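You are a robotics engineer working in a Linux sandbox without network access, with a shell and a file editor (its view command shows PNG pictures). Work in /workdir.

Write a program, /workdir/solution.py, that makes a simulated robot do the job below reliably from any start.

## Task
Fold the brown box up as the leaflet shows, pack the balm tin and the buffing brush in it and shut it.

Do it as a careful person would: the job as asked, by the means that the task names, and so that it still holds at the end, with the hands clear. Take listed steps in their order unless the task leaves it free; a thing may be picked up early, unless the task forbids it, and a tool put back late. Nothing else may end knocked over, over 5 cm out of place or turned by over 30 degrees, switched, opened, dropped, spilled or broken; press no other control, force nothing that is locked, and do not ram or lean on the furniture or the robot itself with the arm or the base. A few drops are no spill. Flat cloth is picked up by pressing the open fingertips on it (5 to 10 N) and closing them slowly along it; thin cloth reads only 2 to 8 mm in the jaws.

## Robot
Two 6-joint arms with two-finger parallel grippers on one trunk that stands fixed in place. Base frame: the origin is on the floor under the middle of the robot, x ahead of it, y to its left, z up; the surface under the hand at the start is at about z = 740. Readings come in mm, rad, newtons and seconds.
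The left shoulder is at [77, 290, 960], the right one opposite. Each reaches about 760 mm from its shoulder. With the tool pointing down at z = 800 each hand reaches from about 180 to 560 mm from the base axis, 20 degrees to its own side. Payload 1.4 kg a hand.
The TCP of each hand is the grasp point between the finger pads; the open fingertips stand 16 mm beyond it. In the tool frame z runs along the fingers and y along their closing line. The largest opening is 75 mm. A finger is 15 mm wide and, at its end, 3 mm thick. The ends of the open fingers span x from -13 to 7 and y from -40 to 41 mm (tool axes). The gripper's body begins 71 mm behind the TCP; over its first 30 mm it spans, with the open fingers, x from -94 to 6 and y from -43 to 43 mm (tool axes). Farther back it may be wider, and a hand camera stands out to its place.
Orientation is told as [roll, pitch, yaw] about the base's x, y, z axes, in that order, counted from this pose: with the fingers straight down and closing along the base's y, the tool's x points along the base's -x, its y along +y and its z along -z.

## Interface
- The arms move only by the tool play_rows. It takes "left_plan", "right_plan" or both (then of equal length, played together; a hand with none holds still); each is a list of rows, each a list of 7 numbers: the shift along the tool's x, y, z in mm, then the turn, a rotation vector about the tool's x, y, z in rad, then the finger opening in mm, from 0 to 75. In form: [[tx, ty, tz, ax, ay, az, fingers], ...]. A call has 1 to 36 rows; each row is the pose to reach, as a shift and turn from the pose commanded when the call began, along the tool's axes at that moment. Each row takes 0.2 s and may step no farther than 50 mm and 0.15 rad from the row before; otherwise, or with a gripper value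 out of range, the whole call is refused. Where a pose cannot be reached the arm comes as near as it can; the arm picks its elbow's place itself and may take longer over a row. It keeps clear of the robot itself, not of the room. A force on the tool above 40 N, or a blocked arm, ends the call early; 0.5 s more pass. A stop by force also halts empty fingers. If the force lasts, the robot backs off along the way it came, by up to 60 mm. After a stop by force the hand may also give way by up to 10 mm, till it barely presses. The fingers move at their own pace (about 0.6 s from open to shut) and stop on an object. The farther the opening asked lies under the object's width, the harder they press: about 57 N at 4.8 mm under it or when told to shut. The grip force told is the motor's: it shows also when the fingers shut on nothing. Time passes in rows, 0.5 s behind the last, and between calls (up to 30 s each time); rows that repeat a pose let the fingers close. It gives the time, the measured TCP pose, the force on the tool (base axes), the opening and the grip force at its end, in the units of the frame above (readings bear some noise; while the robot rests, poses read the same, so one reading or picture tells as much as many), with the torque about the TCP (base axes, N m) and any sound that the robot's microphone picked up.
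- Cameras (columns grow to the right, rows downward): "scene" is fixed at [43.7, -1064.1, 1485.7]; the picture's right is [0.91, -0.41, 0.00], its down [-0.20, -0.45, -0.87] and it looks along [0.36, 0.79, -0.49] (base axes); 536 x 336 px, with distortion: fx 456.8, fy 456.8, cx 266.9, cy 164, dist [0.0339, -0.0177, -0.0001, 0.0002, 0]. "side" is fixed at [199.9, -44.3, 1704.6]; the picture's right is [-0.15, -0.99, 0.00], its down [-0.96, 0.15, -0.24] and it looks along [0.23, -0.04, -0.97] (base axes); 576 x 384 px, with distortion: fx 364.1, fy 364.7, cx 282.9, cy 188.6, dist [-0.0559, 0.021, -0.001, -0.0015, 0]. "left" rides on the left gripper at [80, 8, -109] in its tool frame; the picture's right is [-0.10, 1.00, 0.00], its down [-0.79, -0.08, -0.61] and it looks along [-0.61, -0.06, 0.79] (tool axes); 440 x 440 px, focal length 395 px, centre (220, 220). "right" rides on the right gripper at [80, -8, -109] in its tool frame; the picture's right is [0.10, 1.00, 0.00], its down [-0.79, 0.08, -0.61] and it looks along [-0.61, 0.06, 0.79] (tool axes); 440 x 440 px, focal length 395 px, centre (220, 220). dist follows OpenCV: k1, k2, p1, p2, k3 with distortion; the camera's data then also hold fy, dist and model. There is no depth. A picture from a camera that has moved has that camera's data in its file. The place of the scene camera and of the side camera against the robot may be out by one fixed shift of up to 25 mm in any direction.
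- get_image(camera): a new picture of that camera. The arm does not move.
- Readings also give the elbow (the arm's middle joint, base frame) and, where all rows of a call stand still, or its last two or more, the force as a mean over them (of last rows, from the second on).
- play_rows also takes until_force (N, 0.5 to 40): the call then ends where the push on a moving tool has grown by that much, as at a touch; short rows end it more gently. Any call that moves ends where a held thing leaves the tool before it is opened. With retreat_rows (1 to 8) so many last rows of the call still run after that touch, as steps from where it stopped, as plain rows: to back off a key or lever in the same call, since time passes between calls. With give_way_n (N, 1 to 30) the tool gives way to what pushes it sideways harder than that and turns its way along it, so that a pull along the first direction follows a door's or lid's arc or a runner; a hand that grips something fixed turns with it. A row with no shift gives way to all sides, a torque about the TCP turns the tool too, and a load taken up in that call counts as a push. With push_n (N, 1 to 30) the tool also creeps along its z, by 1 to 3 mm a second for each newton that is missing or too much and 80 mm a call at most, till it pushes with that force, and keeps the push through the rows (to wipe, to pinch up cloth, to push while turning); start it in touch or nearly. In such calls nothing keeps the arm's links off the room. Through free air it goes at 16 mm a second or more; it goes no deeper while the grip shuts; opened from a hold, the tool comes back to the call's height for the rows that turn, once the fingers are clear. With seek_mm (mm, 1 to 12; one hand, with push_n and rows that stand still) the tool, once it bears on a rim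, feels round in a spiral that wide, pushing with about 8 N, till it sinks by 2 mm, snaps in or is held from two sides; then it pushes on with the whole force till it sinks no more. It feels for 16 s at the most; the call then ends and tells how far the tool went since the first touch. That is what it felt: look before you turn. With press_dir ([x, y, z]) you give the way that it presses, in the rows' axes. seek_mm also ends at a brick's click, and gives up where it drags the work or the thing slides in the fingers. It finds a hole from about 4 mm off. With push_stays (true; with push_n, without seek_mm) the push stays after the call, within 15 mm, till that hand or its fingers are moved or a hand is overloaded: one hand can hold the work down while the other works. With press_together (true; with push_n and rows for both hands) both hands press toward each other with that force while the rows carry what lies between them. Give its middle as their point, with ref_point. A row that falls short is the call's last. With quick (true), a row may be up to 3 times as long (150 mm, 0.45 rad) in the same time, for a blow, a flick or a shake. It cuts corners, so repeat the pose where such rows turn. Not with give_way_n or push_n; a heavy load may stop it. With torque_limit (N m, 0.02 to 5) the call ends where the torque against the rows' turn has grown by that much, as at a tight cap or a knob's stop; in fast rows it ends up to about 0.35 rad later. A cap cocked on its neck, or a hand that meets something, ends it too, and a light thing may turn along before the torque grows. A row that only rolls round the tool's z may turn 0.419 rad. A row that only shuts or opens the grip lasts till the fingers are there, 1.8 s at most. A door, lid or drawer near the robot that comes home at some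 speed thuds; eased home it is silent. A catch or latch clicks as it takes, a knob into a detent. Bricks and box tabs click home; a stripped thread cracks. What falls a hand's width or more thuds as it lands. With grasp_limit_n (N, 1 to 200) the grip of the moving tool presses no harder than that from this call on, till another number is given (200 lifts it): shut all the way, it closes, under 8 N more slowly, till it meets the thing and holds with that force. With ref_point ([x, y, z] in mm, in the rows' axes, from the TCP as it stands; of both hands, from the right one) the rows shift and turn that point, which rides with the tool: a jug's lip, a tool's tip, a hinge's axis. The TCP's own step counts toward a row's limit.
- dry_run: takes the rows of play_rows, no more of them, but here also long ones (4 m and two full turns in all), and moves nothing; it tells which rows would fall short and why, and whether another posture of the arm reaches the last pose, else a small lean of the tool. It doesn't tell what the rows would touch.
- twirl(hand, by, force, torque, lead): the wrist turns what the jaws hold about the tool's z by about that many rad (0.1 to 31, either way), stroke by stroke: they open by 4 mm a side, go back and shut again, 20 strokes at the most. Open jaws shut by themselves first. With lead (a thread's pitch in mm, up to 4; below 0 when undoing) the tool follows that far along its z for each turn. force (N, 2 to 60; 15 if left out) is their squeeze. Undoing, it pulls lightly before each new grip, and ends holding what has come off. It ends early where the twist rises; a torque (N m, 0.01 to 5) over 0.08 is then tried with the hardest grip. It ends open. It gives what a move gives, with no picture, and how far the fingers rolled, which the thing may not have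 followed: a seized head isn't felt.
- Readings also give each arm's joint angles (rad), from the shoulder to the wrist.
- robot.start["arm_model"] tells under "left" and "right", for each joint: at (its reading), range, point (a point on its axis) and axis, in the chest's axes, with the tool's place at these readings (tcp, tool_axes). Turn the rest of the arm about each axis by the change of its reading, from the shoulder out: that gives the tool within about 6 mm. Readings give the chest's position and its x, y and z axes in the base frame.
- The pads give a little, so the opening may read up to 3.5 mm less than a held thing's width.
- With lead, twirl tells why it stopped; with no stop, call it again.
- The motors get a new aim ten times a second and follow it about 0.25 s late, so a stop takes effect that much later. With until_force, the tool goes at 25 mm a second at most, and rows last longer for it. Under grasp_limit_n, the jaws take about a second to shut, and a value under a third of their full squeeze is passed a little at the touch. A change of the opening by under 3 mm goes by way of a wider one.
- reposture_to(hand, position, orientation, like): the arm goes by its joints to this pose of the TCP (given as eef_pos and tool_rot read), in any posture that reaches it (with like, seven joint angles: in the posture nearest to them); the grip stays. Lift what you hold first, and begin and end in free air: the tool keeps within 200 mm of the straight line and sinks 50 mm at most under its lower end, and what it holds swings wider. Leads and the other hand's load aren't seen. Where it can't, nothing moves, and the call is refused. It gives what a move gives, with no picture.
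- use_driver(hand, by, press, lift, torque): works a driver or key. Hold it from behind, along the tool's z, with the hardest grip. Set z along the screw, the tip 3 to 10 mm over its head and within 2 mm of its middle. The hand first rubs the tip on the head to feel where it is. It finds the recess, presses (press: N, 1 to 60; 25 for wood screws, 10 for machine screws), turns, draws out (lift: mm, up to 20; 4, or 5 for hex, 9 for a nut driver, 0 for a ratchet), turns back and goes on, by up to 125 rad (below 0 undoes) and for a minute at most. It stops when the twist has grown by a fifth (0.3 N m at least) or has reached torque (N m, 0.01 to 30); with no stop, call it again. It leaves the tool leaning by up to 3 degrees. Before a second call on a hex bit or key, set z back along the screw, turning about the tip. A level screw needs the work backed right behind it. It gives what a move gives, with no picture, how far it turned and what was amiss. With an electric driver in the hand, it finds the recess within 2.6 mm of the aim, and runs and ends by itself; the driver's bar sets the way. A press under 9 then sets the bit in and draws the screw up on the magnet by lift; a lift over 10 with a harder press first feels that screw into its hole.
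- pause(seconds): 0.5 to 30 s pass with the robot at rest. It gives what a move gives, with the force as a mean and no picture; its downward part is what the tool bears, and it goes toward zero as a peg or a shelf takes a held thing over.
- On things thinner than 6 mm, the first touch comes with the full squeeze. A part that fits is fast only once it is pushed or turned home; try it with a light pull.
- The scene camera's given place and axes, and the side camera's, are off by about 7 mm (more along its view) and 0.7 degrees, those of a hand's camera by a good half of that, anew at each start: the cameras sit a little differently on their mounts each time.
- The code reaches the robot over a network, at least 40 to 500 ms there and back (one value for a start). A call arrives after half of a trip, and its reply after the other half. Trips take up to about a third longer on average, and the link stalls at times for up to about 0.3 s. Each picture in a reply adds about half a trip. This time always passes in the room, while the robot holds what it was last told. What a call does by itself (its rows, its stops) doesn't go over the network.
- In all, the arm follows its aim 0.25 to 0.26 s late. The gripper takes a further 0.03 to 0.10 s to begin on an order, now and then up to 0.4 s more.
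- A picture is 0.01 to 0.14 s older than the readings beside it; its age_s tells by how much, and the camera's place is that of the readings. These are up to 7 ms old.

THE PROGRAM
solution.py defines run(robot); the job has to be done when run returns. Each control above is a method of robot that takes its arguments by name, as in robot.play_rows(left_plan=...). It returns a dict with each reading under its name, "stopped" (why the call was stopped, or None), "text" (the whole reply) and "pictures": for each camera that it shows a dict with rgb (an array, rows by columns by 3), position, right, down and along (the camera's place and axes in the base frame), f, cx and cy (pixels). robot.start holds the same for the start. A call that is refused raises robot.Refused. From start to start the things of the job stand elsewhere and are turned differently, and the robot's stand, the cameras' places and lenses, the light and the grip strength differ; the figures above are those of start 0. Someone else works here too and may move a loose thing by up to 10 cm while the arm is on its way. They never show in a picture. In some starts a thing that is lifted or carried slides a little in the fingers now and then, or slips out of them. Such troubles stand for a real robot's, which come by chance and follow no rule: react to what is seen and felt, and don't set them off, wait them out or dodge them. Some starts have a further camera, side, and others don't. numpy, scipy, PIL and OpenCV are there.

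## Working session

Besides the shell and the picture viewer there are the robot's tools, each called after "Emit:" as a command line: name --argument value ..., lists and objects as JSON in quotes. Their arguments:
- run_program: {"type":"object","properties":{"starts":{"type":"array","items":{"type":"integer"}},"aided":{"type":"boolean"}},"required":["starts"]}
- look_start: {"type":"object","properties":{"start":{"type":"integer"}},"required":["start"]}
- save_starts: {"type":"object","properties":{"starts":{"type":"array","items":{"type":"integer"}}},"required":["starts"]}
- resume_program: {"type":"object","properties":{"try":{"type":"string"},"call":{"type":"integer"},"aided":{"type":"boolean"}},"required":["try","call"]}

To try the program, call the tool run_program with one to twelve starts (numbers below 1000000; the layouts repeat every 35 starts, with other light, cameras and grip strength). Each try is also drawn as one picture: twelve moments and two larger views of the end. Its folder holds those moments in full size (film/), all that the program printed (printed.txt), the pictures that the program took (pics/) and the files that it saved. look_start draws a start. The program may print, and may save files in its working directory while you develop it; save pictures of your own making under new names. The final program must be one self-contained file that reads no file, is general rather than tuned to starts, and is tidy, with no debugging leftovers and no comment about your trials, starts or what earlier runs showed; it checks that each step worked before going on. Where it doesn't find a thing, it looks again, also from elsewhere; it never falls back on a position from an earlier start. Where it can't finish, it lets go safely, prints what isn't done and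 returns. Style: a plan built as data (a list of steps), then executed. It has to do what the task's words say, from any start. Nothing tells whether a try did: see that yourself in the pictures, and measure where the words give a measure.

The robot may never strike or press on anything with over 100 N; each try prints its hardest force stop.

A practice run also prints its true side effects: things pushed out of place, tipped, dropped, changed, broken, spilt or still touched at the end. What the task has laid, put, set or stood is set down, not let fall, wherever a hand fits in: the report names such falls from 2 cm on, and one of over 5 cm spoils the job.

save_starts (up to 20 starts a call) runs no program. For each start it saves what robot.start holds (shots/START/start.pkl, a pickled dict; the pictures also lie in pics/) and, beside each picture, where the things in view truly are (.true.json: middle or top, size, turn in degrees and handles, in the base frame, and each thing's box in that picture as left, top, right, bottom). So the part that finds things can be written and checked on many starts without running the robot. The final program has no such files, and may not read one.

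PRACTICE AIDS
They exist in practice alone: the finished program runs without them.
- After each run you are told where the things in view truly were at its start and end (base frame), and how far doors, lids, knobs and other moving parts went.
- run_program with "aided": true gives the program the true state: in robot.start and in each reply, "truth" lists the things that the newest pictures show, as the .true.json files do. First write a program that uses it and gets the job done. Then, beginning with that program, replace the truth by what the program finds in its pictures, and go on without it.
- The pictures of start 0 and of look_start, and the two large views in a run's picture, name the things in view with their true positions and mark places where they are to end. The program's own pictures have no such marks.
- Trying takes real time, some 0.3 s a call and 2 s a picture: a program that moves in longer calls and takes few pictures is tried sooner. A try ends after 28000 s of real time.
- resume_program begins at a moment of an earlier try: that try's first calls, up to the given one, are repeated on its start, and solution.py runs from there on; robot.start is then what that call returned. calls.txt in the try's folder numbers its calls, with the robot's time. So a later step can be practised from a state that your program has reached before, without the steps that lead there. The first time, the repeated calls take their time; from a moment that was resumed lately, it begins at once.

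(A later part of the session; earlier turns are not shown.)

```bash
cd /workdir && ls && wc -l src/*.py dev/*.py tools/* && cat tools/mk.sh
```

```text
dev
old
pics
runs
shots
solution.py
src
start0
tools
v
    94 src/a_math.py
   155 src/b_kin.py
   169 src/c_box.py
   222 src/d_arm.py
   208 src/e_moves.py
    57 src/f_room.py
   184 src/g_plan.py
   442 src/h_vision.py
   128 src/i1_work.py
   225 src/i2_look.py
   135 src/i3_job.py
   357 src/j_steps.py
     7 dev/all.py
     2 dev/cal0.py
    22 dev/cam.py
    14 dev/e1.py
    22 dev/e10.py
    27 dev/e11.py
    50 dev/e12.py
    44 dev/e13.py
    23 dev/e14.py
    26 dev/e15.py
    24 dev/e16.py
    10 dev/e17.py
    13 dev/e18.py
    22 dev/e19.py
    27 dev/e2.py
    17 dev/e20.py
     6 dev/e21.py
    17 dev/e22.py
    14 dev/e23.py
     4 dev/e24.py
    12 dev/e25.py
     8 dev/e26.py
     8 dev/e27.py
     8 dev/e28.py
     9 dev/e29.py
    21 dev/e3.py
    14 dev/e30.py
    16 dev/e31.py
    16 dev/e32.py
    16 dev/e33.py
    18 dev/e34.py
    11 dev/e35.py
    18 dev/e36.py
    10 dev/e37.py
     7 dev/e38.py
     5 dev/e39.py
    14 dev/e4.py
    16 dev/e40.py
    17 dev/e41.py
     7 dev/e42.py
    16 dev/e43.py
    17 dev/e44.py
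    10 dev/e45.py
    14 dev/e46.py
     5 dev/e47.py
    11 dev/e48.py
    33 dev/e49.py
    25 dev/e5.py
     7 dev/e50.py
     7 dev/e51.py
    17 dev/e52.py
    14 dev/e6.py
    16 dev/e7.py
    28 dev/e8.py
    21 dev/e9.py
    72 dev/exp.py
   127 dev/exp2.py
    52 dev/exp3.py
     3 dev/f1.py
     9 dev/feas.py
    47 dev/fit0.py
    51 dev/kin.py
    48 dev/lib0.py
    12 dev/lifts.py
     9 dev/model.py
     6 dev/off.py
    15 dev/r1.py
    15 dev/replay.py
     0 dev/resume.py
     6 dev/s1.py
    13 dev/s2.py
    57 dev/sim.py
    29 dev/tape.py
    12 dev/tip.py
     5 dev/v0.py
    31 dev/v1.py
    12 dev/v2.py
    13 dev/v3.py
     8 dev/why.py
   110 dev/x.py
     4 tools/ed.py
     3 tools/log.sh
     2 tools/mk.sh
    14 tools/mont.py
    12 tools/res.py
  4056 total
#!/bin/bash
cd /workdir; cat src/*.py dev/x.py dev/resume.py dev/$1.py > solution.py; python3 -c "import ast;ast.parse(open('solution.py').read())"
```

```bash
cd /workdir && cat src/a_math.py src/b_kin.py src/c_box.py
```

```text
import collections
import copy
import functools
import itertools
import re

import cv2
import numpy as np
from scipy import ndimage
from scipy.optimize import least_squares
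from scipy.sparse import csr_matrix
from scipy.sparse.csgraph import dijkstra
from scipy.spatial import cKDTree
from scipy.spatial.transform import Rotation

# ---------------------------------------------------------------- geometry


def vec(*values):
    return np.array(values, float)


EX, EY, UP = np.eye(3)
HAND_DOWN = np.diag([-1., 1., -1.])
TABLE = 740.


def unit(v):
    return v / np.linalg.norm(v, axis=-1, keepdims=True)


def norm(v):
    return np.linalg.norm(v, axis=-1)


def cos_sin(degrees):
    return np.cos(np.radians(degrees)), np.sin(np.radians(degrees))


def turn(rotation_vector):
    return Rotation.from_rotvec(rotation_vector).as_matrix()


def turn_vector(matrix):
    return Rotation.from_matrix(matrix).as_rotvec()


def about(axis, angle):
    """Rotation matrices about a coordinate axis, for any array of angles in rad."""
    i, j = (axis + 1) % 3, (axis + 2) % 3
    matrix = np.zeros(np.shape(angle) + (3, 3))
    matrix[..., axis, axis] = 1
    matrix[..., i, i] = matrix[..., j, j] = np.cos(angle)
    matrix[..., j, i] = np.sin(angle)
    matrix[..., i, j] = -matrix[..., j, i]
    return matrix


def apply(matrix, v):
    return np.einsum('...ij,...j->...i', matrix, v)


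def wrap(angle):
    return (angle + np.pi) % (2 * np.pi) - np.pi


def tool_axes(pointing, closing):
    z = unit(pointing)
    y = unit(closing - z * (z @ closing))
    return np.c_[np.cross(y, z), y, z]


def to_segment(points, a, b):
    """Distance of points [..., n, 3] from the segments a-b [..., 3]."""
    d = (b - a)[..., None, :]
    w = points - a[..., None, :]
    t = np.clip((w * d).sum(-1) / (d * d).sum(-1), 0, 1)
    return norm(w - t[..., None] * d)


def grid(*axes):
    return np.stack(np.meshgrid(*axes, indexing='ij'), -1)


def on_places(places, points):
    """Points [..., 3] of a thing, for each of its places [n, (x, y, yaw)] on the table: [n, ..., 3]."""
    places = places.reshape((-1,) + (1,) * (points.ndim - 1) + (3,))
    return apply(about(2, places[..., 2]), points) + places * vec(1, 1, 0) + TABLE * UP


class Trouble(Exception):
    """A step that did not go as planned."""


# ---------------------------------------------------------------- the arms' shape

SIDE = {'left': 1., 'right': -1.}
Q_LOW = vec(-2.583, -1.535, 0.45, -1.535, 0.035, -2.059)
Q_HIGH = vec(3.019, 2.059, 3.054, 1.535, 3.106, 2.059)
FLANGE_TO_TOOL = np.array([[0, 0, 1.], [0, 1, 0], [-1, 0, 0]])
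WRIST_TO_TCP = vec(166.3, 0, -44)
UPPER_ARM, FOREARM, WRIST = vec(0, 0, 264), vec(245, 0, 60), vec(74, 0, 0)
TIP = vec(1, 0, 16)                              # between the fingers' ends, in tool axes
STIFFNESS = vec(300, 330, 220, 28, 17, 10)       # N m / rad, as the motors read it
FLEX = vec(0, .5, 1, 5, 5, 0) / 1000             # rad / N m, which the motors don't read
SLAB_FRONT, SLAB_TOP = 170., 886.                # the plate that the arms stand on
ARM_BALLS = 10                                   # how many of an arm's balls lie before the hand's


def shoulder(hand):
    return vec(60, 300 * SIDE[hand], 960)


def chain(hand, q):
    """TCP, tool axes, and a point on each joint with its axis, for joint angles [..., 6]."""
    s = SIDE[hand]
    r1 = about(2, -s * q[..., 0])
    r2 = r1 @ about(1, q[..., 1])
    r3 = r2 @ about(1, q[..., 2] - np.pi / 2)
    r4 = r3 @ about(1, q[..., 3])
    r5 = r4 @ about(2, s * (q[..., 4] - np.pi / 2))
    r6 = r5 @ about(0, -s * q[..., 5])
    p2 = shoulder(hand) + 20 * r1[..., 0]
    p3 = p2 + r2 @ UPPER_ARM
    p4 = p3 + r3 @ FOREARM
    p5 = p4 + r4 @ WRIST
    points = np.stack([shoulder(hand) + 0 * p2, p2, p3, p4, p5, p5], -2)
    axes = np.stack([-s * r1[..., 2], r1[..., 1], r1[..., 1], r1[..., 1], s * r4[..., 2], -s * r5[..., 0]], -2)
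    return p5 + r6 @ WRIST_TO_TCP, r6 @ FLANGE_TO_TOOL, points, axes


def elbow_angles(out, up):
    """Joints 2 and 3 that bring joint 4 so far out and up; NaN beyond the reach."""
    l1, l2 = norm(UPPER_ARM), norm(FOREARM)
    c = (out ** 2 + up ** 2 - l1 ** 2 - l2 ** 2) / (2 * l1 * l2)
    bend = np.arccos(np.where(np.abs(c) <= 1, c, np.nan))
    return (np.arctan2(out, up) - np.arctan2(l2 * np.sin(bend), l1 + l2 * c),
            bend + np.arctan2(FOREARM[2], FOREARM[0]))


def solve(hand, tcp, axes):
    """Joint angles for TCP poses [..., 3], [..., 3, 3]."""
    s = SIDE[hand]
    flange = axes @ FLANGE_TO_TOOL.T
    w = tcp - flange @ WRIST_TO_TCP - shoulder(hand)
    heading = np.arctan2(w[..., 1], w[..., 0])
    m = about(2, -heading) @ flange
    swing = np.arcsin(np.clip(m[..., 1, 0], -1, 1))
    dip = np.arctan2(-m[..., 2, 0], m[..., 0, 0])
    roll = np.arctan2(-m[..., 1, 2], m[..., 1, 1])
    q2, q3 = elbow_angles(np.hypot(w[..., 0], w[..., 1]) - 20 - WRIST[0] * np.cos(dip),
                          w[..., 2] + WRIST[0] * np.sin(dip))
    return np.stack([-s * heading, q2, q3, dip - q2 - q3 + np.pi / 2, np.pi / 2 + s * swing, -s * roll], -1)


def solve_tip(hand, tip, axes):
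    return solve(hand, tip - axes @ TIP, axes)


def joint_room(q):
    """The least distance of any joint from its ends, in rad."""
    return np.nan_to_num(np.minimum(q - Q_LOW, Q_HIGH - q).min(-1), nan=-9.)


def raised(q, up, out):
    """The posture with the wrist carried up and out, and its own joints unchanged."""
    p = about(1, q[1]) @ (UPPER_ARM + about(1, q[2] - np.pi / 2) @ FOREARM)
    return np.r_[q[0], elbow_angles(p[0] + out, p[2] + up), q[3:]]


def gravity_torque(hand, q):
    tcp, axes, points, joint_axes = chain(hand, q)
    links = [(1.5, points[1:3].mean(0)), (1., points[2:4].mean(0)), (.45, points[3:5].mean(0)),
             (.4, points[4]), (.8, tcp + axes @ vec(-35, 0, -95))]
    torque = np.zeros(6)
    for last, (mass, centre) in enumerate(links, 2):
        torque[:last] += (joint_axes * np.cross(centre - points, -9.81e-3 * mass * UP)).sum(1)[:last]
    return torque


@functools.lru_cache(maxsize=None)
def tool_balls(hand, gap):
    """Balls (x, y, z, radius) in tool axes that fill the hand; the fingers' ends come last."""
    y = 8 * SIDE[hand]
    rods = [((-44, 0, -170), (-44, 0, -95), 30, 4), ((85, y, -116), (85, y, -116), 22, 1),
            ((20, y, -118), (50, y, -118), 8, 2)]
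    for x0, x1, out, z, radius, count in ((-88, -6, 30 - gap / 2, -72, 17, 4), (-92, -6, 14, -56, 14, 4),
                                          (-52, -3, 8, -32, 9, 4), (-22, 0, 3, -10, 6, 3), (1, 1, 1, 11, 4, 1)):
        for s in (-1, 1):
            rods.append(((x0, s * (gap / 2 + out), z), (x1, s * (gap / 2 + out), z), radius, count))
    return np.vstack([np.c_[np.linspace(a, b, count), np.full(count, radius)] for a, b, radius, count in rods])


def arm_balls(hand, q, gap=75.):
    """Centres [..., n, 3] and radii of balls that fill forearm, wrist and hand, and the joints' points."""
    tcp, axes, points, joint_axes = chain(hand, q)
    elbow, j4, j5 = (points[..., k, :] for k in (2, 3, 4))
    motor = SIDE[hand] * joint_axes[..., 4, :]
    arm = [elbow + (j4 - elbow) * t for t in np.linspace(.1, 1, 6)]
    arm += [(j4 + j5) / 2, j5, j5 + 50 * motor, j5 + 75 * motor]
    tool = tool_balls(hand, gap)
    centres = np.concatenate([np.stack(arm, -2), tcp[..., None, :] + tool[:, :3] @ np.swapaxes(axes, -1, -2)], -2)
    return centres, np.r_[[35] * 8, 38, 38, tool[:, 3]], points


def body_room(centres, radii, points):
    """Clearance in mm between an arm's hand and the robot's own plate, base and upper arm."""
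    slab = np.hypot(np.maximum(centres[..., 0] - SLAB_FRONT, 0), np.maximum(centres[..., 2] - SLAB_TOP, 0)) - radii
    base, hand, size = points[..., 0, :], centres[..., 6:, :], radii[6:]
    return np.minimum.reduce([slab.min(-1),
                              (to_segment(hand, base - 160 * UP, base) - size).min(-1) - 76,
                              (to_segment(hand, points[..., 1, :], points[..., 2, :]) - size).min(-1) - 56])


def mutual_room(a, a_radii, b, b_radii):
    """Clearance in mm between two sets of balls."""
    squared = (a * a).sum(-1)[..., None] + (b * b).sum(-1)[..., None, :] - 2 * a @ np.swapaxes(b, -1, -2)
    return (np.sqrt(np.maximum(squared, 0)) - a_radii[:, None] - b_radii).min((-1, -2))


# A calibration holds: joint offsets (mrad), the camera's shift (mm) and turn (mrad) on the hand,
# the joints' sag under gravity (mrad / N m), and the shift (mm) and turn (mrad) of the arm's foot.
CAL_MEAN = np.r_[[0] * 12, 0, .3, .2, 5, 3.5, 0, 0, 0, 0, 0, -12, 0]
CAL_SPREAD = np.r_[10, 15, 10, 45, 25, 35, 4, 4, 6, 5, 5, 5, .1, .5, 1, 2, 3, .1, 4, 4, 4, 5, 10, 2]
JOINT_PLAY = vec(0, .7, 0, 2.2, 2.3, 1.5)        # mrad, taken up by the arm's weight


def true_angles(hand, cal, q):
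    torque = gravity_torque(hand, q)
    return q + (cal[:6] + cal[12:18] * torque + JOINT_PLAY * np.tanh(torque / .1)) / 1000


def true_foot(hand, cal):
    """The arm's shoulder and lean. The readings are true at a hand that points down, whatever joint 4's offset."""
    return shoulder(hand) + cal[18:21] + .235 * cal[3] * EX, turn(cal[21:24] / 1000)


def true_pose(hand, cal, q):
    """Where the TCP truly is when the motors read q."""
    (tcp, axes), (foot, lean) = chain(hand, true_angles(hand, cal, q))[:2], true_foot(hand, cal)
    return foot + lean @ (tcp - shoulder(hand)), lean @ axes


def rough_readings(hand, cal, tip, axes):
    """What the motors read, but for the sag, when the fingers truly are at these poses."""
    foot, lean = true_foot(hand, cal)
    return solve_tip(hand, shoulder(hand) + (tip - foot) @ lean, lean.T @ axes) - cal[:6] / 1000


# ---------------------------------------------------------------- the box

CARD, BOX_HEIGHT = 3., 46.


class Panel:
    """A panel of the flat blank. In the box's axes x runs across and y towards the lid."""

    def __init__(self, parent, hinge, outward, outline):
        self.parent = parent
        self.hinge = vec(*hinge, CARD / 2)
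        self.outward = vec(*outward, 0)
        self.along = np.cross(self.outward, UP)
        self.outline = np.c_[outline, np.full(len(outline), CARD / 2)]
        x, y = self.outline[:, :2].T
        if x @ np.roll(y, -1) < y @ np.roll(x, -1):
            self.outline = self.outline[::-1]
        self.length = ((self.outline - self.hinge) @ self.outward).max()

    def turned(self, angle):
        c, s = cos_sin(angle)
        out = self.outward
        return np.outer(self.along, self.along) + np.outer(c * out + s * UP, out) + np.outer(c * UP - s * out, UP)


def symmetric(*half):
    return list(half) + [(-x, y) for x, y in half[::-1]]


def blank_panels():
    panels = {
        'base': Panel(None, (0, 0), (0, 1), symmetric((91.5, -71.5), (91.5, 71.5))),
        'front wall': Panel('base', (0, -71.5), (0, -1), symmetric((92.5, -71.5), (93.3, -114.5))),
        'wall top': Panel('front wall', (0, -114.5), (0, -1), symmetric((88.6, -114.5), (88.8, -121.3))),
        'inner wall': Panel('wall top', (0, -121.3), (0, -1), symmetric((88.8, -121.3), (86.1, -162.8))),
        'back wall': Panel('base', (0, 71.5), (0, 1), symmetric((91.8, 71.5), (91.9, 114.6))),
        'lid': Panel('back wall', (0, 114.6), (0, 1), symmetric((87, 114.6), (87, 247.5))),
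        'flap': Panel('lid', (0, 247.5), (0, 1), symmetric((83.3, 247.5), (70.9, 284.1)))}
    for name, s in (('right', 1), ('left', -1)):
        def mirrored(*outline):
            return [(s * x, y) for x, y in outline]
        side = name + ' side'
        panels[side] = Panel('base', (91.5 * s, 0), (s, 0), mirrored((91.5, -68), (135, -68), (135, 68), (91.5, 68)))
        panels[name + ' front ear'] = Panel(side, (114 * s, -68), (0, -1), mirrored(
            (94.8, -68), (94.8, -124.5), (122.8, -124.5), (133, -103.9), (132.8, -68)))
        panels[name + ' back ear'] = Panel(side, (114 * s, 68), (0, 1), mirrored(
            (94.8, 68), (94.8, 119.5), (123.1, 119.5), (133.1, 99), (132.9, 68)))
        panels[name + ' wing'] = Panel('lid', (87 * s, 194), (s, 0), mirrored(
            (87, 120.1), (99.7, 125.5), (111.1, 138.6), (122.6, 159.7), (122.6, 229), (87, 242.5)))
        panels[name + ' tab'] = Panel('inner wall', (50 * s, -162.8), (0, -1), mirrored(
            (33, -162.8), (34, -165.8), (66, -165.8), (67, -162.8)))
    return panels


PANELS = blank_panels()
CREASES = [name for name in PANELS if name != 'base' and 'tab' not in name]
SIDES, WINGS = ('right side', 'left side'), ('right wing', 'left wing')
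OUTER_CREASES = [name for name in CREASES if 'ear' not in name]


def inside(outline, points, slack=0.):
    """Which points lie within a convex outline that runs anticlockwise."""
    a = outline[:, :2]
    d = unit(np.roll(a, -1, 0) - a)
    w = points[..., None, :2] - a
    return (d[:, 0] * w[..., 1] - d[:, 1] * w[..., 0] > -slack).all(-1)


def panel_points(panel, spacing):
    """Points spread over a panel and along its rim."""
    low, high = panel.outline.min(0), panel.outline.max(0)
    spread = grid(np.arange(low[0], high[0], spacing), np.arange(low[1], high[1], spacing), [CARD / 2]).reshape(-1, 3)
    rim = [np.linspace(a, b, int(norm(b - a) / spacing) + 1, endpoint=False)
           for a, b in zip(panel.outline, np.roll(panel.outline, -1, 0))]
    return np.vstack(rim + [spread[inside(panel.outline, spread, -spacing / 3)]])


PANEL_POINTS = {name: panel_points(panel, 12.) for name, panel in PANELS.items()}


def creases(name, angle):
    """The inner wall bends at both edges of the wall's top."""
    return {'wall top': angle / 2, name: angle / 2} if name == 'inner wall' else {name: angle}


def hangs_on(name, parents):
    return name is not None and (name in parents or hangs_on(PANELS[name].parent, parents))


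class Placed:
    """Something that stands on the table at a place (x, y, yaw)."""

    place = None

    @property
    def origin(self):
        return vec(*self.place[:2], TABLE)

    @property
    def axes(self):
        return about(2, self.place[2])

    def to_world(self, points):
        return points @ self.axes.T + self.origin

    def to_own(self, points):
        return (points - self.origin) @ self.axes

    def at(self, place):
        moved = copy.copy(self)
        moved.place = np.array(place, float)
        return moved


class Box(Placed):
    """The box's place and the angle of each crease in degrees."""

    def __init__(self, place, angles=None):
        self.place = np.array(place, float)
        self.angles = {name: 0. for name in PANELS}
        self.angles.update(angles or {})

    def bent(self, angles):
        return Box(self.place, {**self.angles, **angles})

    def relaxed(self):
        """The table keeps all but the ears from bending backwards."""
        return self.bent({name: max(self.angles[name], 0.) for name in OUTER_CREASES})

    def bend(self, name):
        return sum(self.angles[crease] for crease in creases(name, 0))

    def folds(self):
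        """For each panel the rotation and shift that take it from the flat blank to where it is now."""
        folds = {None: (np.eye(3), np.zeros(3))}
        for name, panel in PANELS.items():
            rotation, shift = folds[panel.parent]
            own = panel.turned(self.angles[name])
            folds[name] = rotation @ own, shift + rotation @ (panel.hinge - own @ panel.hinge)
        return folds

    def point(self, name, flat):
        rotation, shift = self.folds()[name]
        return np.asarray(flat, float) @ rotation.T + shift

    def cloud(self, without=()):
        """Points all over the card in the box's axes, less the named panels and what hangs on them."""
        folds = self.folds()
        return np.vstack([points @ folds[name][0].T + folds[name][1]
                          for name, points in PANEL_POINTS.items() if not hangs_on(name, without)])


class Item(Placed):
    """A thing to pack: a block, or a disc if it is as wide as long."""

    def __init__(self, name, size):
        self.name, self.size = name, vec(*size)
        self.round = size[0] == size[1]
        self.packed = False

    def outline(self, count=24):
        c, s = cos_sin(np.arange(count) * 360 / count)
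        power = 1 if self.round else .25
        return np.c_[np.sign(c) * abs(c) ** power, np.sign(s) * abs(s) ** power, 0 * c] * self.size / 2

    def cloud(self):
        rim = self.outline()
        return np.vstack([rim * shrink + height * self.size[2] * UP
                          for shrink, height in ((1, 0), (1, .5), (1, 1), (.5, 1))])
```

```bash
cd /workdir && cat src/d_arm.py src/e_moves.py
```

```text
# ---------------------------------------------------------------- moving the arms


class Way:
    """A waypoint of the fingers' ends: place, tool axes, opening, and the force they are to exert at an offset."""

    def __init__(self, tip, axes, gap, force=0 * UP, offset=0 * UP):
        self.tip, self.axes, self.gap, self.force, self.offset = tip, axes, gap, force, offset

    def moved(self, shift=0 * UP, gap=None, force=0 * UP):
        return Way(self.tip + shift, self.axes, self.gap if gap is None else gap, force, self.offset)

    def back(self, distance, gap=None):
        return self.moved(-distance * self.axes[:, 2], gap)

    def on(self, thing):
        """From a thing's axes into the world's."""
        axes = thing.axes
        return Way(thing.to_world(self.tip), axes @ self.axes, self.gap, axes @ self.force, axes @ self.offset)

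    def seen_from(self, thing):
        return Way(thing.to_own(self.tip), thing.axes.T @ self.axes, self.gap)

    def balls(self, hand):
        balls = tool_balls(hand, self.gap)
        return self.tip + (balls[:, :3] - TIP) @ self.axes.T, balls[:, 3]


def subdivided(start, rows, step):
    """Rows of (TCP, axes, opening), with more put in so that none is longer than step mm."""
    tcp, axes = start
    fine = []
    for goal, goal_axes, gap in rows:
        spin = turn_vector(goal_axes @ axes.T)
        count = int(max(norm(goal - tcp) / step, norm(spin) / .14)) + 1
        fine += [(tcp + (goal - tcp) * t, turn(spin * t) @ axes, gap) for t in np.arange(1, count + 1) / count]
        tcp, axes = goal, goal_axes
    return fine


def camera_pose(picture):
    axes = np.c_[picture['right'], picture['down'], picture['along']]
    return vec(*picture['position']), Rotation.from_matrix(axes).as_matrix()


class Arm:
    def __init__(self, link, name):
        self.link, self.name = link, name
        self.cal = CAL_MEAN.copy()
        self.aim = self.reading()
        self.aim_gap = min(self.gap, 75.)
        position, axes = camera_pose(link.reply['pictures'].get(name) or link.picture(name))
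        self.mount = (position - self.aim[0]) @ self.aim[1], self.aim[1].T @ axes

    def read(self, what):
        return np.array(self.link.reply[f'{self.name}_{what}'], float)

    def reading(self):
        return self.read('eef_pos'), Rotation.from_euler('xyz', self.read('tool_rot')).as_matrix() @ HAND_DOWN

    @property
    def gap(self):
        return float(self.read('finger_gap'))

    @property
    def force(self):
        return self.read('contact_force')

    @property
    def q(self):
        return self.nearest_posture(*self.reading())

    def nearest_posture(self, tcp, axes):
        """A pose is told more finely than the joints' angles, but only these tell the posture for sure."""
        q, told = solve(self.name, tcp, axes), self.read('joint angles')[[0, 1, 3, 4, 5, 6]]
        return q if abs(q - told).max() < .1 else told

    def now(self):
        tcp, axes = true_pose(self.name, self.cal, self.q)
        return Way(tcp + axes @ TIP, axes, self.aim_gap)

    def posture_behind(self, position, axes):
        """The joint readings that go with a camera pose as the robot tells it."""
        axes = axes @ self.mount[1].T
        return self.nearest_posture(position - axes @ self.mount[0], axes)

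    def true_mount(self, cal):
        return self.mount[0] + cal[6:9], turn(cal[9:12] / 1000) @ self.mount[1]

    def true_camera(self, q, cal):
        (tcp, axes), (position, own) = true_pose(self.name, cal, q), self.true_mount(cal)
        return tcp + axes @ position, axes @ own

    def balls(self):
        """Balls that fill the whole arm as it stands."""
        centres, radii, points = arm_balls(self.name, true_angles(self.name, self.cal, self.q), round(self.gap))
        return np.vstack([centres, np.linspace(points[1], points[2], 6)]), np.r_[radii, [45] * 6]

    def posture(self, way):
        """The joint angles to ask for, so that the fingers truly get to the waypoint and exert its force."""
        goal = way.tip - way.axes @ TIP
        tcp, axes = goal, way.axes
        for _ in range(3):
            q = solve(self.name, tcp, axes)
            if joint_room(q) < -.08:
                raise Trouble(f'a place is out of the {self.name} arm\'s reach')
            true_tcp, true_axes = true_pose(self.name, self.cal, q)
            tcp, axes = tcp + goal - true_tcp, way.axes @ true_axes.T @ axes
        _, _, points, joint_axes = chain(self.name, q)
        torque = (joint_axes * np.cross(way.tip + way.offset - points, way.force)).sum(1) / 1000
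        return np.clip(q + torque * (1 / STIFFNESS + FLEX), Q_LOW + .002, Q_HIGH - .002)

    def play(self, rows, carrying=False, **options):
        """Runs rows of (TCP, axes, opening). Card that slips from between the fingers ends them only when carrying."""
        slips = 0
        while rows:
            rows = subdivided(self.aim, rows, 46.)
            part = rows[:36]
            tcp, axes = self.aim
            plan = [[*(axes.T @ (p - tcp)), *turn_vector(axes.T @ r), gap] for p, r, gap in part]
            reply = self.link.call('play_rows', **{self.name + '_plan': np.array(plan, float).tolist()}, **options)
            self.aim, self.aim_gap = part[-1][:2], part[-1][2]
            slipped = re.search(r'row (\d+).*held thing left', reply['stopped'] or '')
            short = re.search('.*short by.*', reply['text'])
            if reply['stopped'] or short and norm(self.reading()[0] - self.aim[0]) > 25:
                self.aim, self.aim_gap = self.reading(), min(self.gap, 75.)
                slips += 1
                if carrying or not slipped or slips > 15:
                    raise Trouble(f'the {self.name} arm stopped ({reply["stopped"] or short[0]})')
            rows = rows[int(slipped[1]) - 1 if slipped else 36:]

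    def follow(self, ways, step=30., **options):
        """Goes straight from waypoint to waypoint, by at most step mm a row."""
        rows = [(*chain(self.name, self.posture(way))[:2], way.gap) for way in ways]
        self.play(subdivided(self.aim, rows, step), **options)

    def track(self, ways, step=8., most=10.):
        """Goes from waypoint to waypoint, and makes up at each for what friction or a load left the hand short."""
        extra = 0 * UP
        for way in ways:
            self.follow([way.moved(extra, force=way.force)] * 2, step)
            extra = np.clip(extra + way.tip - self.now().tip, -most, most)

    def swing(self, postures, gap, **options):
        """Goes from posture to posture by the joints."""
        rows = []
        for a, b in zip(postures, postures[1:]):
            for count in range(1, 200):
                tcp, axes = chain(self.name, np.linspace(a, b, count + 1))[:2]
                spin = turn_vector(axes[1:] @ np.swapaxes(axes[:-1], 1, 2))
                if norm(np.diff(tcp, axis=0)).max() < 42 and norm(spin).max() < .135:
                    break
            rows += [(p, r, gap) for p, r in zip(tcp[1:], axes[1:])]
        self.play(rows, **options)

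    def grip(self, gap, rows=3, **options):
        self.play([(*self.aim, gap)] * rows, **options)

    def settle(self):
        """In free air: counts further moves from where the hand has got to."""
        self.aim = self.reading()

    def downward(self, force):
        """The options of a call that keeps pressing straight down. The arm's give makes it aim a little askew."""
        _, _, points, joint_axes = chain(self.name, self.q)
        levers = np.cross(joint_axes, self.now().tip - points)
        give = unit(-(levers[:, 2] / STIFFNESS) @ levers)
        return dict(push_n=-force * give[2], press_dir=(self.aim[1].T @ give).tolist())

    def land(self, way, force):
        """Sets the fingers down from just above, and presses."""
        self.follow([way.moved(14 * UP), way.moved(5 * UP)], step=10)
        self.settle()
        self.follow([way.moved(UP), way.moved(force=-UP * 5), way.moved(force=-UP * force * .55)])
        self.grip(way.gap, 8, **self.downward(force))

    def unload(self):
        """Stays in place, but stops pressing on whatever the hand bears on."""
        self.settle()
        if norm(self.force) > 9:
            way = self.now()
            self.follow([way.moved(force=self.force * part) for part in (.3, .6, .85)], step=10)
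            self.settle()

    def rise(self, height):
        """Takes the hand up from whatever it bears on: straight, as far as the joints allow."""
        self.unload()
        way = self.now()
        ways = [way.moved(part * UP) for part in np.arange(height, 0, -12)[::-1]]
        ways = list(itertools.takewhile(lambda up: joint_room(solve_tip(self.name, up.tip, up.axes)) > 0, ways))
        self.follow(ways, step=13)
        self.settle()
        rest = height - 12 * len(ways)
        for out in (0, -30, -60, 30) if rest > 0 else ():
            if joint_room(raised(self.q, rest, out)) > -.01:
                self.swing([self.q, raised(self.q, rest, out)], way.gap)
                self.settle()
                break


class Link:
    """The robot, its latest reply, and the number of clicks heard."""

    def __init__(self, robot):
        self.robot, self.reply = robot, robot.start
        self.clicks = 0

    def call(self, control, **arguments):
        try:
            self.reply = getattr(self.robot, control)(**arguments)
        except self.robot.Refused as refusal:
            raise Trouble(f'{control} was refused: {refusal}') from None
        self.clicks += sum(line.count('click') for line in self.reply['text'].splitlines() if 'heard' in line)
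        return self.reply

    def wait(self, seconds):
        self.call('pause', seconds=seconds)

    def picture(self, camera):
        return self.robot.get_image(camera=camera)['pictures'][camera]


# ---------------------------------------------------------------- how the fingers meet the card

PITCHES = (0, 12, -12, 25, -25, 38, -38)
FLIPS = (1, -1)
LID_HELD = 57.          # degrees: the wings are in the box by then, and the flap still well above it
SLOPES = (35, 46, 57)   # degrees, of a hand that takes a low panel; a flatter one would meet the table


def rest_after(angle):
    """Where a crease springs back to, once it has been held at this angle for some seconds."""
    return .63 * angle - 5


def lowest_corner(axes, gap):
    """Height of the lowest corner of the fingers' ends above their middle."""
    return -5.2 * abs(axes[2, 0]) - (gap / 2 + 3) * abs(axes[2, 1])


def leaning(degrees, azimuth):
    """The rotation that leans an upright hand so far."""
    return turn(about(2, np.radians(azimuth)) @ EY * np.radians(degrees))


def across_box(pitch, flip, tilt=0.):
    """Fingers that close along the box's y, pitched along the creases and tilted to point towards the lid."""
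    return about(0, np.radians(tilt)) @ about(1, np.radians(pitch)) @ tool_axes(-UP, flip * EY)


class Pinch:
    """One finger stands on the card beside the crease; the other squeezes the panel's edge and rolls it up."""

    def __init__(self, name, pitch, flip, along):
        panel = PANELS[name]
        extra = 3.4 if name == 'inner wall' else 0.
        self.out, self.length = panel.outward, panel.length + extra
        self.hinge = panel.hinge - extra * self.out + along * panel.along
        self.level = turn(self.out * np.radians(pitch)) @ tool_axes(-UP, flip * self.out)
        self.roll_axis = panel.along
        self.top = 60. if extra else 52.

    def way(self, anchor, gap, roll, opening):
        """The inner finger stands so far inside the crease, and the closing line rises by roll."""
        spin = turn(self.roll_axis * np.radians(roll))
        half = spin @ self.out * gap / 2
        foot = self.hinge - anchor * self.out + UP * (CARD / 2 - lowest_corner(self.level, 0))
        return Way(foot + half + 3 * UP * max(0., cos_sin(roll)[1]), spin @ self.level, opening, offset=-half)

    def start(self, angle):
        """Open, with the outer finger just beyond the panel's edge."""
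        way = self.way(75 - self.length * cos_sin(angle)[0] - 5, 75, -2.6, 75)
        way.offset = 0 * UP
        return way

    def rolled(self, anchor, angle, begun_at=0.):
        c, s = cos_sin(angle)
        out, up = self.length * c + 1.5 * s + anchor, self.length * s - 1.5 * c - 1.5
        depth = max(0., self.length * cos_sin(begun_at)[1] - 2)
        gap = np.sqrt(max(out ** 2 + up ** 2 - depth ** 2, 1.))
        return self.way(anchor, gap, np.degrees(np.arctan2(up, out) - np.arctan2(depth, gap)), 0)


class Grip:
    """The fingers take a panel by its free edge. On a low panel they come in steeper, with one finger along the
    table, and turn the panel into line as they shut."""

    DEPTH = 14.

    def __init__(self, box, name, pitch, flip, along=0., slope=0.):
        self.name, self.panel, self.edge, self.slope = name, PANELS[name], PANELS[name].outward, slope
        self.level = about(2, np.radians(pitch)) @ tool_axes(-self.edge, flip * UP)
        self.depth = self.DEPTH
        if slope:
            axes = turn(self.panel.along * np.radians(slope)) @ self.level
            under = self.panel.length * cos_sin(box.bend(name))[1] + lowest_corner(axes, 0) - 1
            self.depth = min(under / cos_sin(slope)[1], self.DEPTH + 2)
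        self.spot = self.panel.hinge + (self.panel.length - self.depth) * self.edge + along * self.panel.along
        self.cost = (abs(pitch) * .006 + abs(along) * .004 + max(slope - SLOPES[0], 0) * .012
                     + max(self.DEPTH - 2 - self.depth, 0) * .05)

    def way(self, box, angle=None, gap=0., off=1.5):
        """On the panel, or so far off its edge, with the panel as it is or at the angle."""
        box = box if angle is None else box.bent(creases(self.name, angle))
        rotation, shift = box.folds()[self.name]
        return Way(rotation @ (self.spot + off * self.edge) + shift, rotation @ self.level, gap)

    def lowest(self, box):
        return max(self.slope, box.bend(self.name)) if self.slope else box.bend(self.name)

    def open_ways(self, box):
        """Before the edge, close to it, and astride the panel."""
        angle = self.lowest(box)
        c, s = cos_sin(angle - box.bend(self.name))
        gap = max(26, round(2 * self.panel.length * s + CARD + 2))
        way = functools.partial(self.way, box, angle, gap)
        sunk = self.panel.length * (c - 1)
        aside = min(max(self.panel.length * s + 10 - gap / 2, 0) / max(cos_sin(angle)[1], .5), 12) * self.edge
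        return [way(sunk + 40).moved(aside), way(sunk + self.depth / 2 + 2 + 15 * (not s)).moved(aside), way(sunk)]


def edge_grips(box, name, pitches, alongs):
    slopes = [0] + [slope for slope in SLOPES if slope > box.bend(name) + 1]
    return [Grip(box, name, *how) for how in itertools.product(pitches, FLIPS, alongs, slopes[-len(SLOPES):])]


class EarGrip(Grip):
    """The fingers come down on an ear's upper edge."""

    def __init__(self, box, name, pitch, flip):
        super().__init__(box, name, pitch, flip)
        self.edge = PANELS[self.panel.parent].outward
        self.spot = self.panel.hinge + 32 * self.panel.outward + 3 * self.edge
        self.level = about(2, np.radians(pitch)) @ tool_axes(-self.edge, flip * UP)


def pressing_ways(spots, height, tilts=(0, 25, 42, 52)):
    """Shut fingers that stand on the spots, leaning and rolled every way; each with its lean in degrees."""
    for tilt in tilts:
        for azimuth, roll in itertools.product(range(0, 360, 45) if tilt else [0], range(0, 360, 90)):
            axes = leaning(tilt, azimuth) @ about(2, np.radians(roll)) @ HAND_DOWN
            for x, y in spots:
                yield Way(vec(x, y, height - lowest_corner(axes, 0)), axes, 0.), tilt


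def fork(finger, axes, gap, side, force=0 * UP):
    """Fingers that close across the box, with one of them at a point and the other to this side of it in y."""
    across = axes[:, 1] * np.sign(axes[1, 1]) * side
    return Way(finger + gap / 2 * across - UP * lowest_corner(axes, -6), axes, gap, force)


def outside_of(box, name, along, reach, off=0.):
    """A point so far off the outside of a panel, and so far from its crease."""
    panel = PANELS[name]
    return box.point(name, vec(along, panel.hinge[1], -off) + reach * panel.outward)


def roll_over_ways(box, pitch, flip, along):
    """The leading finger scoops the inner wall up. The other then stands the front wall up from outside, and stays
    against it while the leading one carries the inner wall over and down to the floor."""
    front_now, bend_now = box.bend('front wall'), box.bend('inner wall')
    scooping = across_box(pitch, flip, 45)
    ways = [fork(vec(along, y, 2), scooping, 0., -1) for y in (-174, -153)]
    least = 0
    for front, bend, behind in ((12, 18, None), (32, 30, None), (54, 38, 30), (72, 44, 12), (88, 52, -1),
                                (88, 72, -1), (88, 92, -1), (88, 115, -1), (88, 135, -1)):
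        if front > front_now + 5:
            least = min(bend_now + .5 * (front - front_now), 135)
        bend = max(bend, least)
        top = min(.7 * bend, 96)
        shape = box.bent({'front wall': front, 'wall top': top, 'inner wall': bend - top})
        finger = outside_of(shape, 'inner wall', along, 28)
        tilt = min(45, np.interp(front + bend, (140, 180, 203, 223), (45, 26, 16, 8)) + (88 - front) * .8)
        c, s = cos_sin(front)
        within = (finger - PANELS['front wall'].hinge) @ vec(0, s, c) + CARD
        gap = 0. if behind is None else min(within / cos_sin(tilt + front - 90)[0] + behind, 70.)
        ways.append(fork(finger, across_box(pitch, flip, tilt), gap, -1, -UP * np.interp(bend, (60, 110), (0, 4))))
    return ways + [fork(vec(along, -47, z), across_box(pitch, flip), 27., -1, -3 * UP) for z in (15, 8)]


def blended(ways):
    """More waypoints between these, so that the opening changes in step with the rest; by 3 mm at the least."""
    fine = ways[:1]
    for a, b in zip(ways, ways[1:]):
        count, spin = max(int(abs(b.gap - a.gap) / 3.2), 1), turn_vector(b.axes @ a.axes.T)
        fine += [Way(a.tip + (b.tip - a.tip) * t, turn(spin * t) @ a.axes, a.gap + (b.gap - a.gap) * t,
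                     a.force + (b.force - a.force) * t) for t in np.arange(1, count + 1) / count]
    return fine


def on_front_wall(tilt, flip, along, pitch=0., gap=75.):
    """Both fingers stand on top of the double wall; the hand leans away from the lid by tilt."""
    axes = about(0, np.radians(tilt)) @ about(1, np.radians(pitch)) @ tool_axes(-UP, flip * EX)
    return Way(vec(along, -67 + tilt / 16, BOX_HEIGHT + 1 - lowest_corner(axes, gap)), axes, gap)


def lid_raising_ways(box, axes, along):
    """The leading finger lifts the lid and stands the back wall up. The other then takes over behind the wall."""
    back_now, lid_now = box.bend('back wall'), box.bend('lid')
    fingers = [outside_of(box, 'lid', along, reach, 14) for reach in (158, 112)]
    for finger in fingers:
        finger[2] = max(fingers[1][2], 4 - lowest_corner(axes, 0))
    ways = [Way(finger, axes, 0.) for finger in fingers]
    for back, lid, reach, force in ((45, 8, 112, 1), (58, 15, 92, 1), (68, 22, 68, 2), (76, 28, 50, 3)):
        shape = box.bent({'back wall': max(back, back_now), 'lid': max(lid, lid_now)})
        ways.append(Way(outside_of(shape, 'lid', along, reach, 3), axes, 0., force * shape.folds()['lid'][0][:, 2]))
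    gap = min(75., round(40 / abs(axes[2, 1])))
    reach = gap * abs(axes[1, 1]) - CARD
    holding = vec(along, 71.5 - reach, BOX_HEIGHT + reach * np.tan(np.radians(90 - LID_HELD)))
    return ways + [fork(finger, axes, opening, 1, -3 * EY) for finger, opening in (
        (vec(along, 56, 84), 0.), (vec(along, 54, 82), 75.), (vec(along, 50, 70), 75.), (holding, gap))]


def tucking_ways(box, pitch, flip, along):
    """One finger takes the lid down, while the other bends the flap in far enough to pass the front wall."""
    ways = []
    for lid, flap, reach, off, tilt, push in (
            (LID_HELD, 0, 26, 12, 0, 0), (LID_HELD + 1, 0, 26, 2, 0, 0), (61, 92, 26, 0, 14, 2),
            (65, 112, 26, 0, 24, 4), (70, 122, 26, 0, 28, 4), (75, 122, 24, 0, 26, 4), (80, 118, 14, 0, 16, 4)):
        shape = box.bent({'back wall': 90, 'lid': lid, 'flap': max(flap, min(box.bend('flap'), 75))})
        finger = outside_of(shape, 'flap', along, reach, off)
        axes = across_box(pitch, flip, tilt)
        normal = -shape.folds()['lid'][0][:, 2]
        gap = (outside_of(shape, 'lid', along, 0, off) - finger) @ normal / (flip * axes[:, 1] @ normal)
        ways.append(fork(finger, axes, min(gap, 75.), 1, push * EY))
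    upright = across_box(pitch, flip)
    return ([ways[0].moved(40 * UP)] + ways
            + [fork(vec(along, -34, z), upright, 52., -1, -push * UP) for z, push in ((60, 1), (BOX_HEIGHT, 5))])
```

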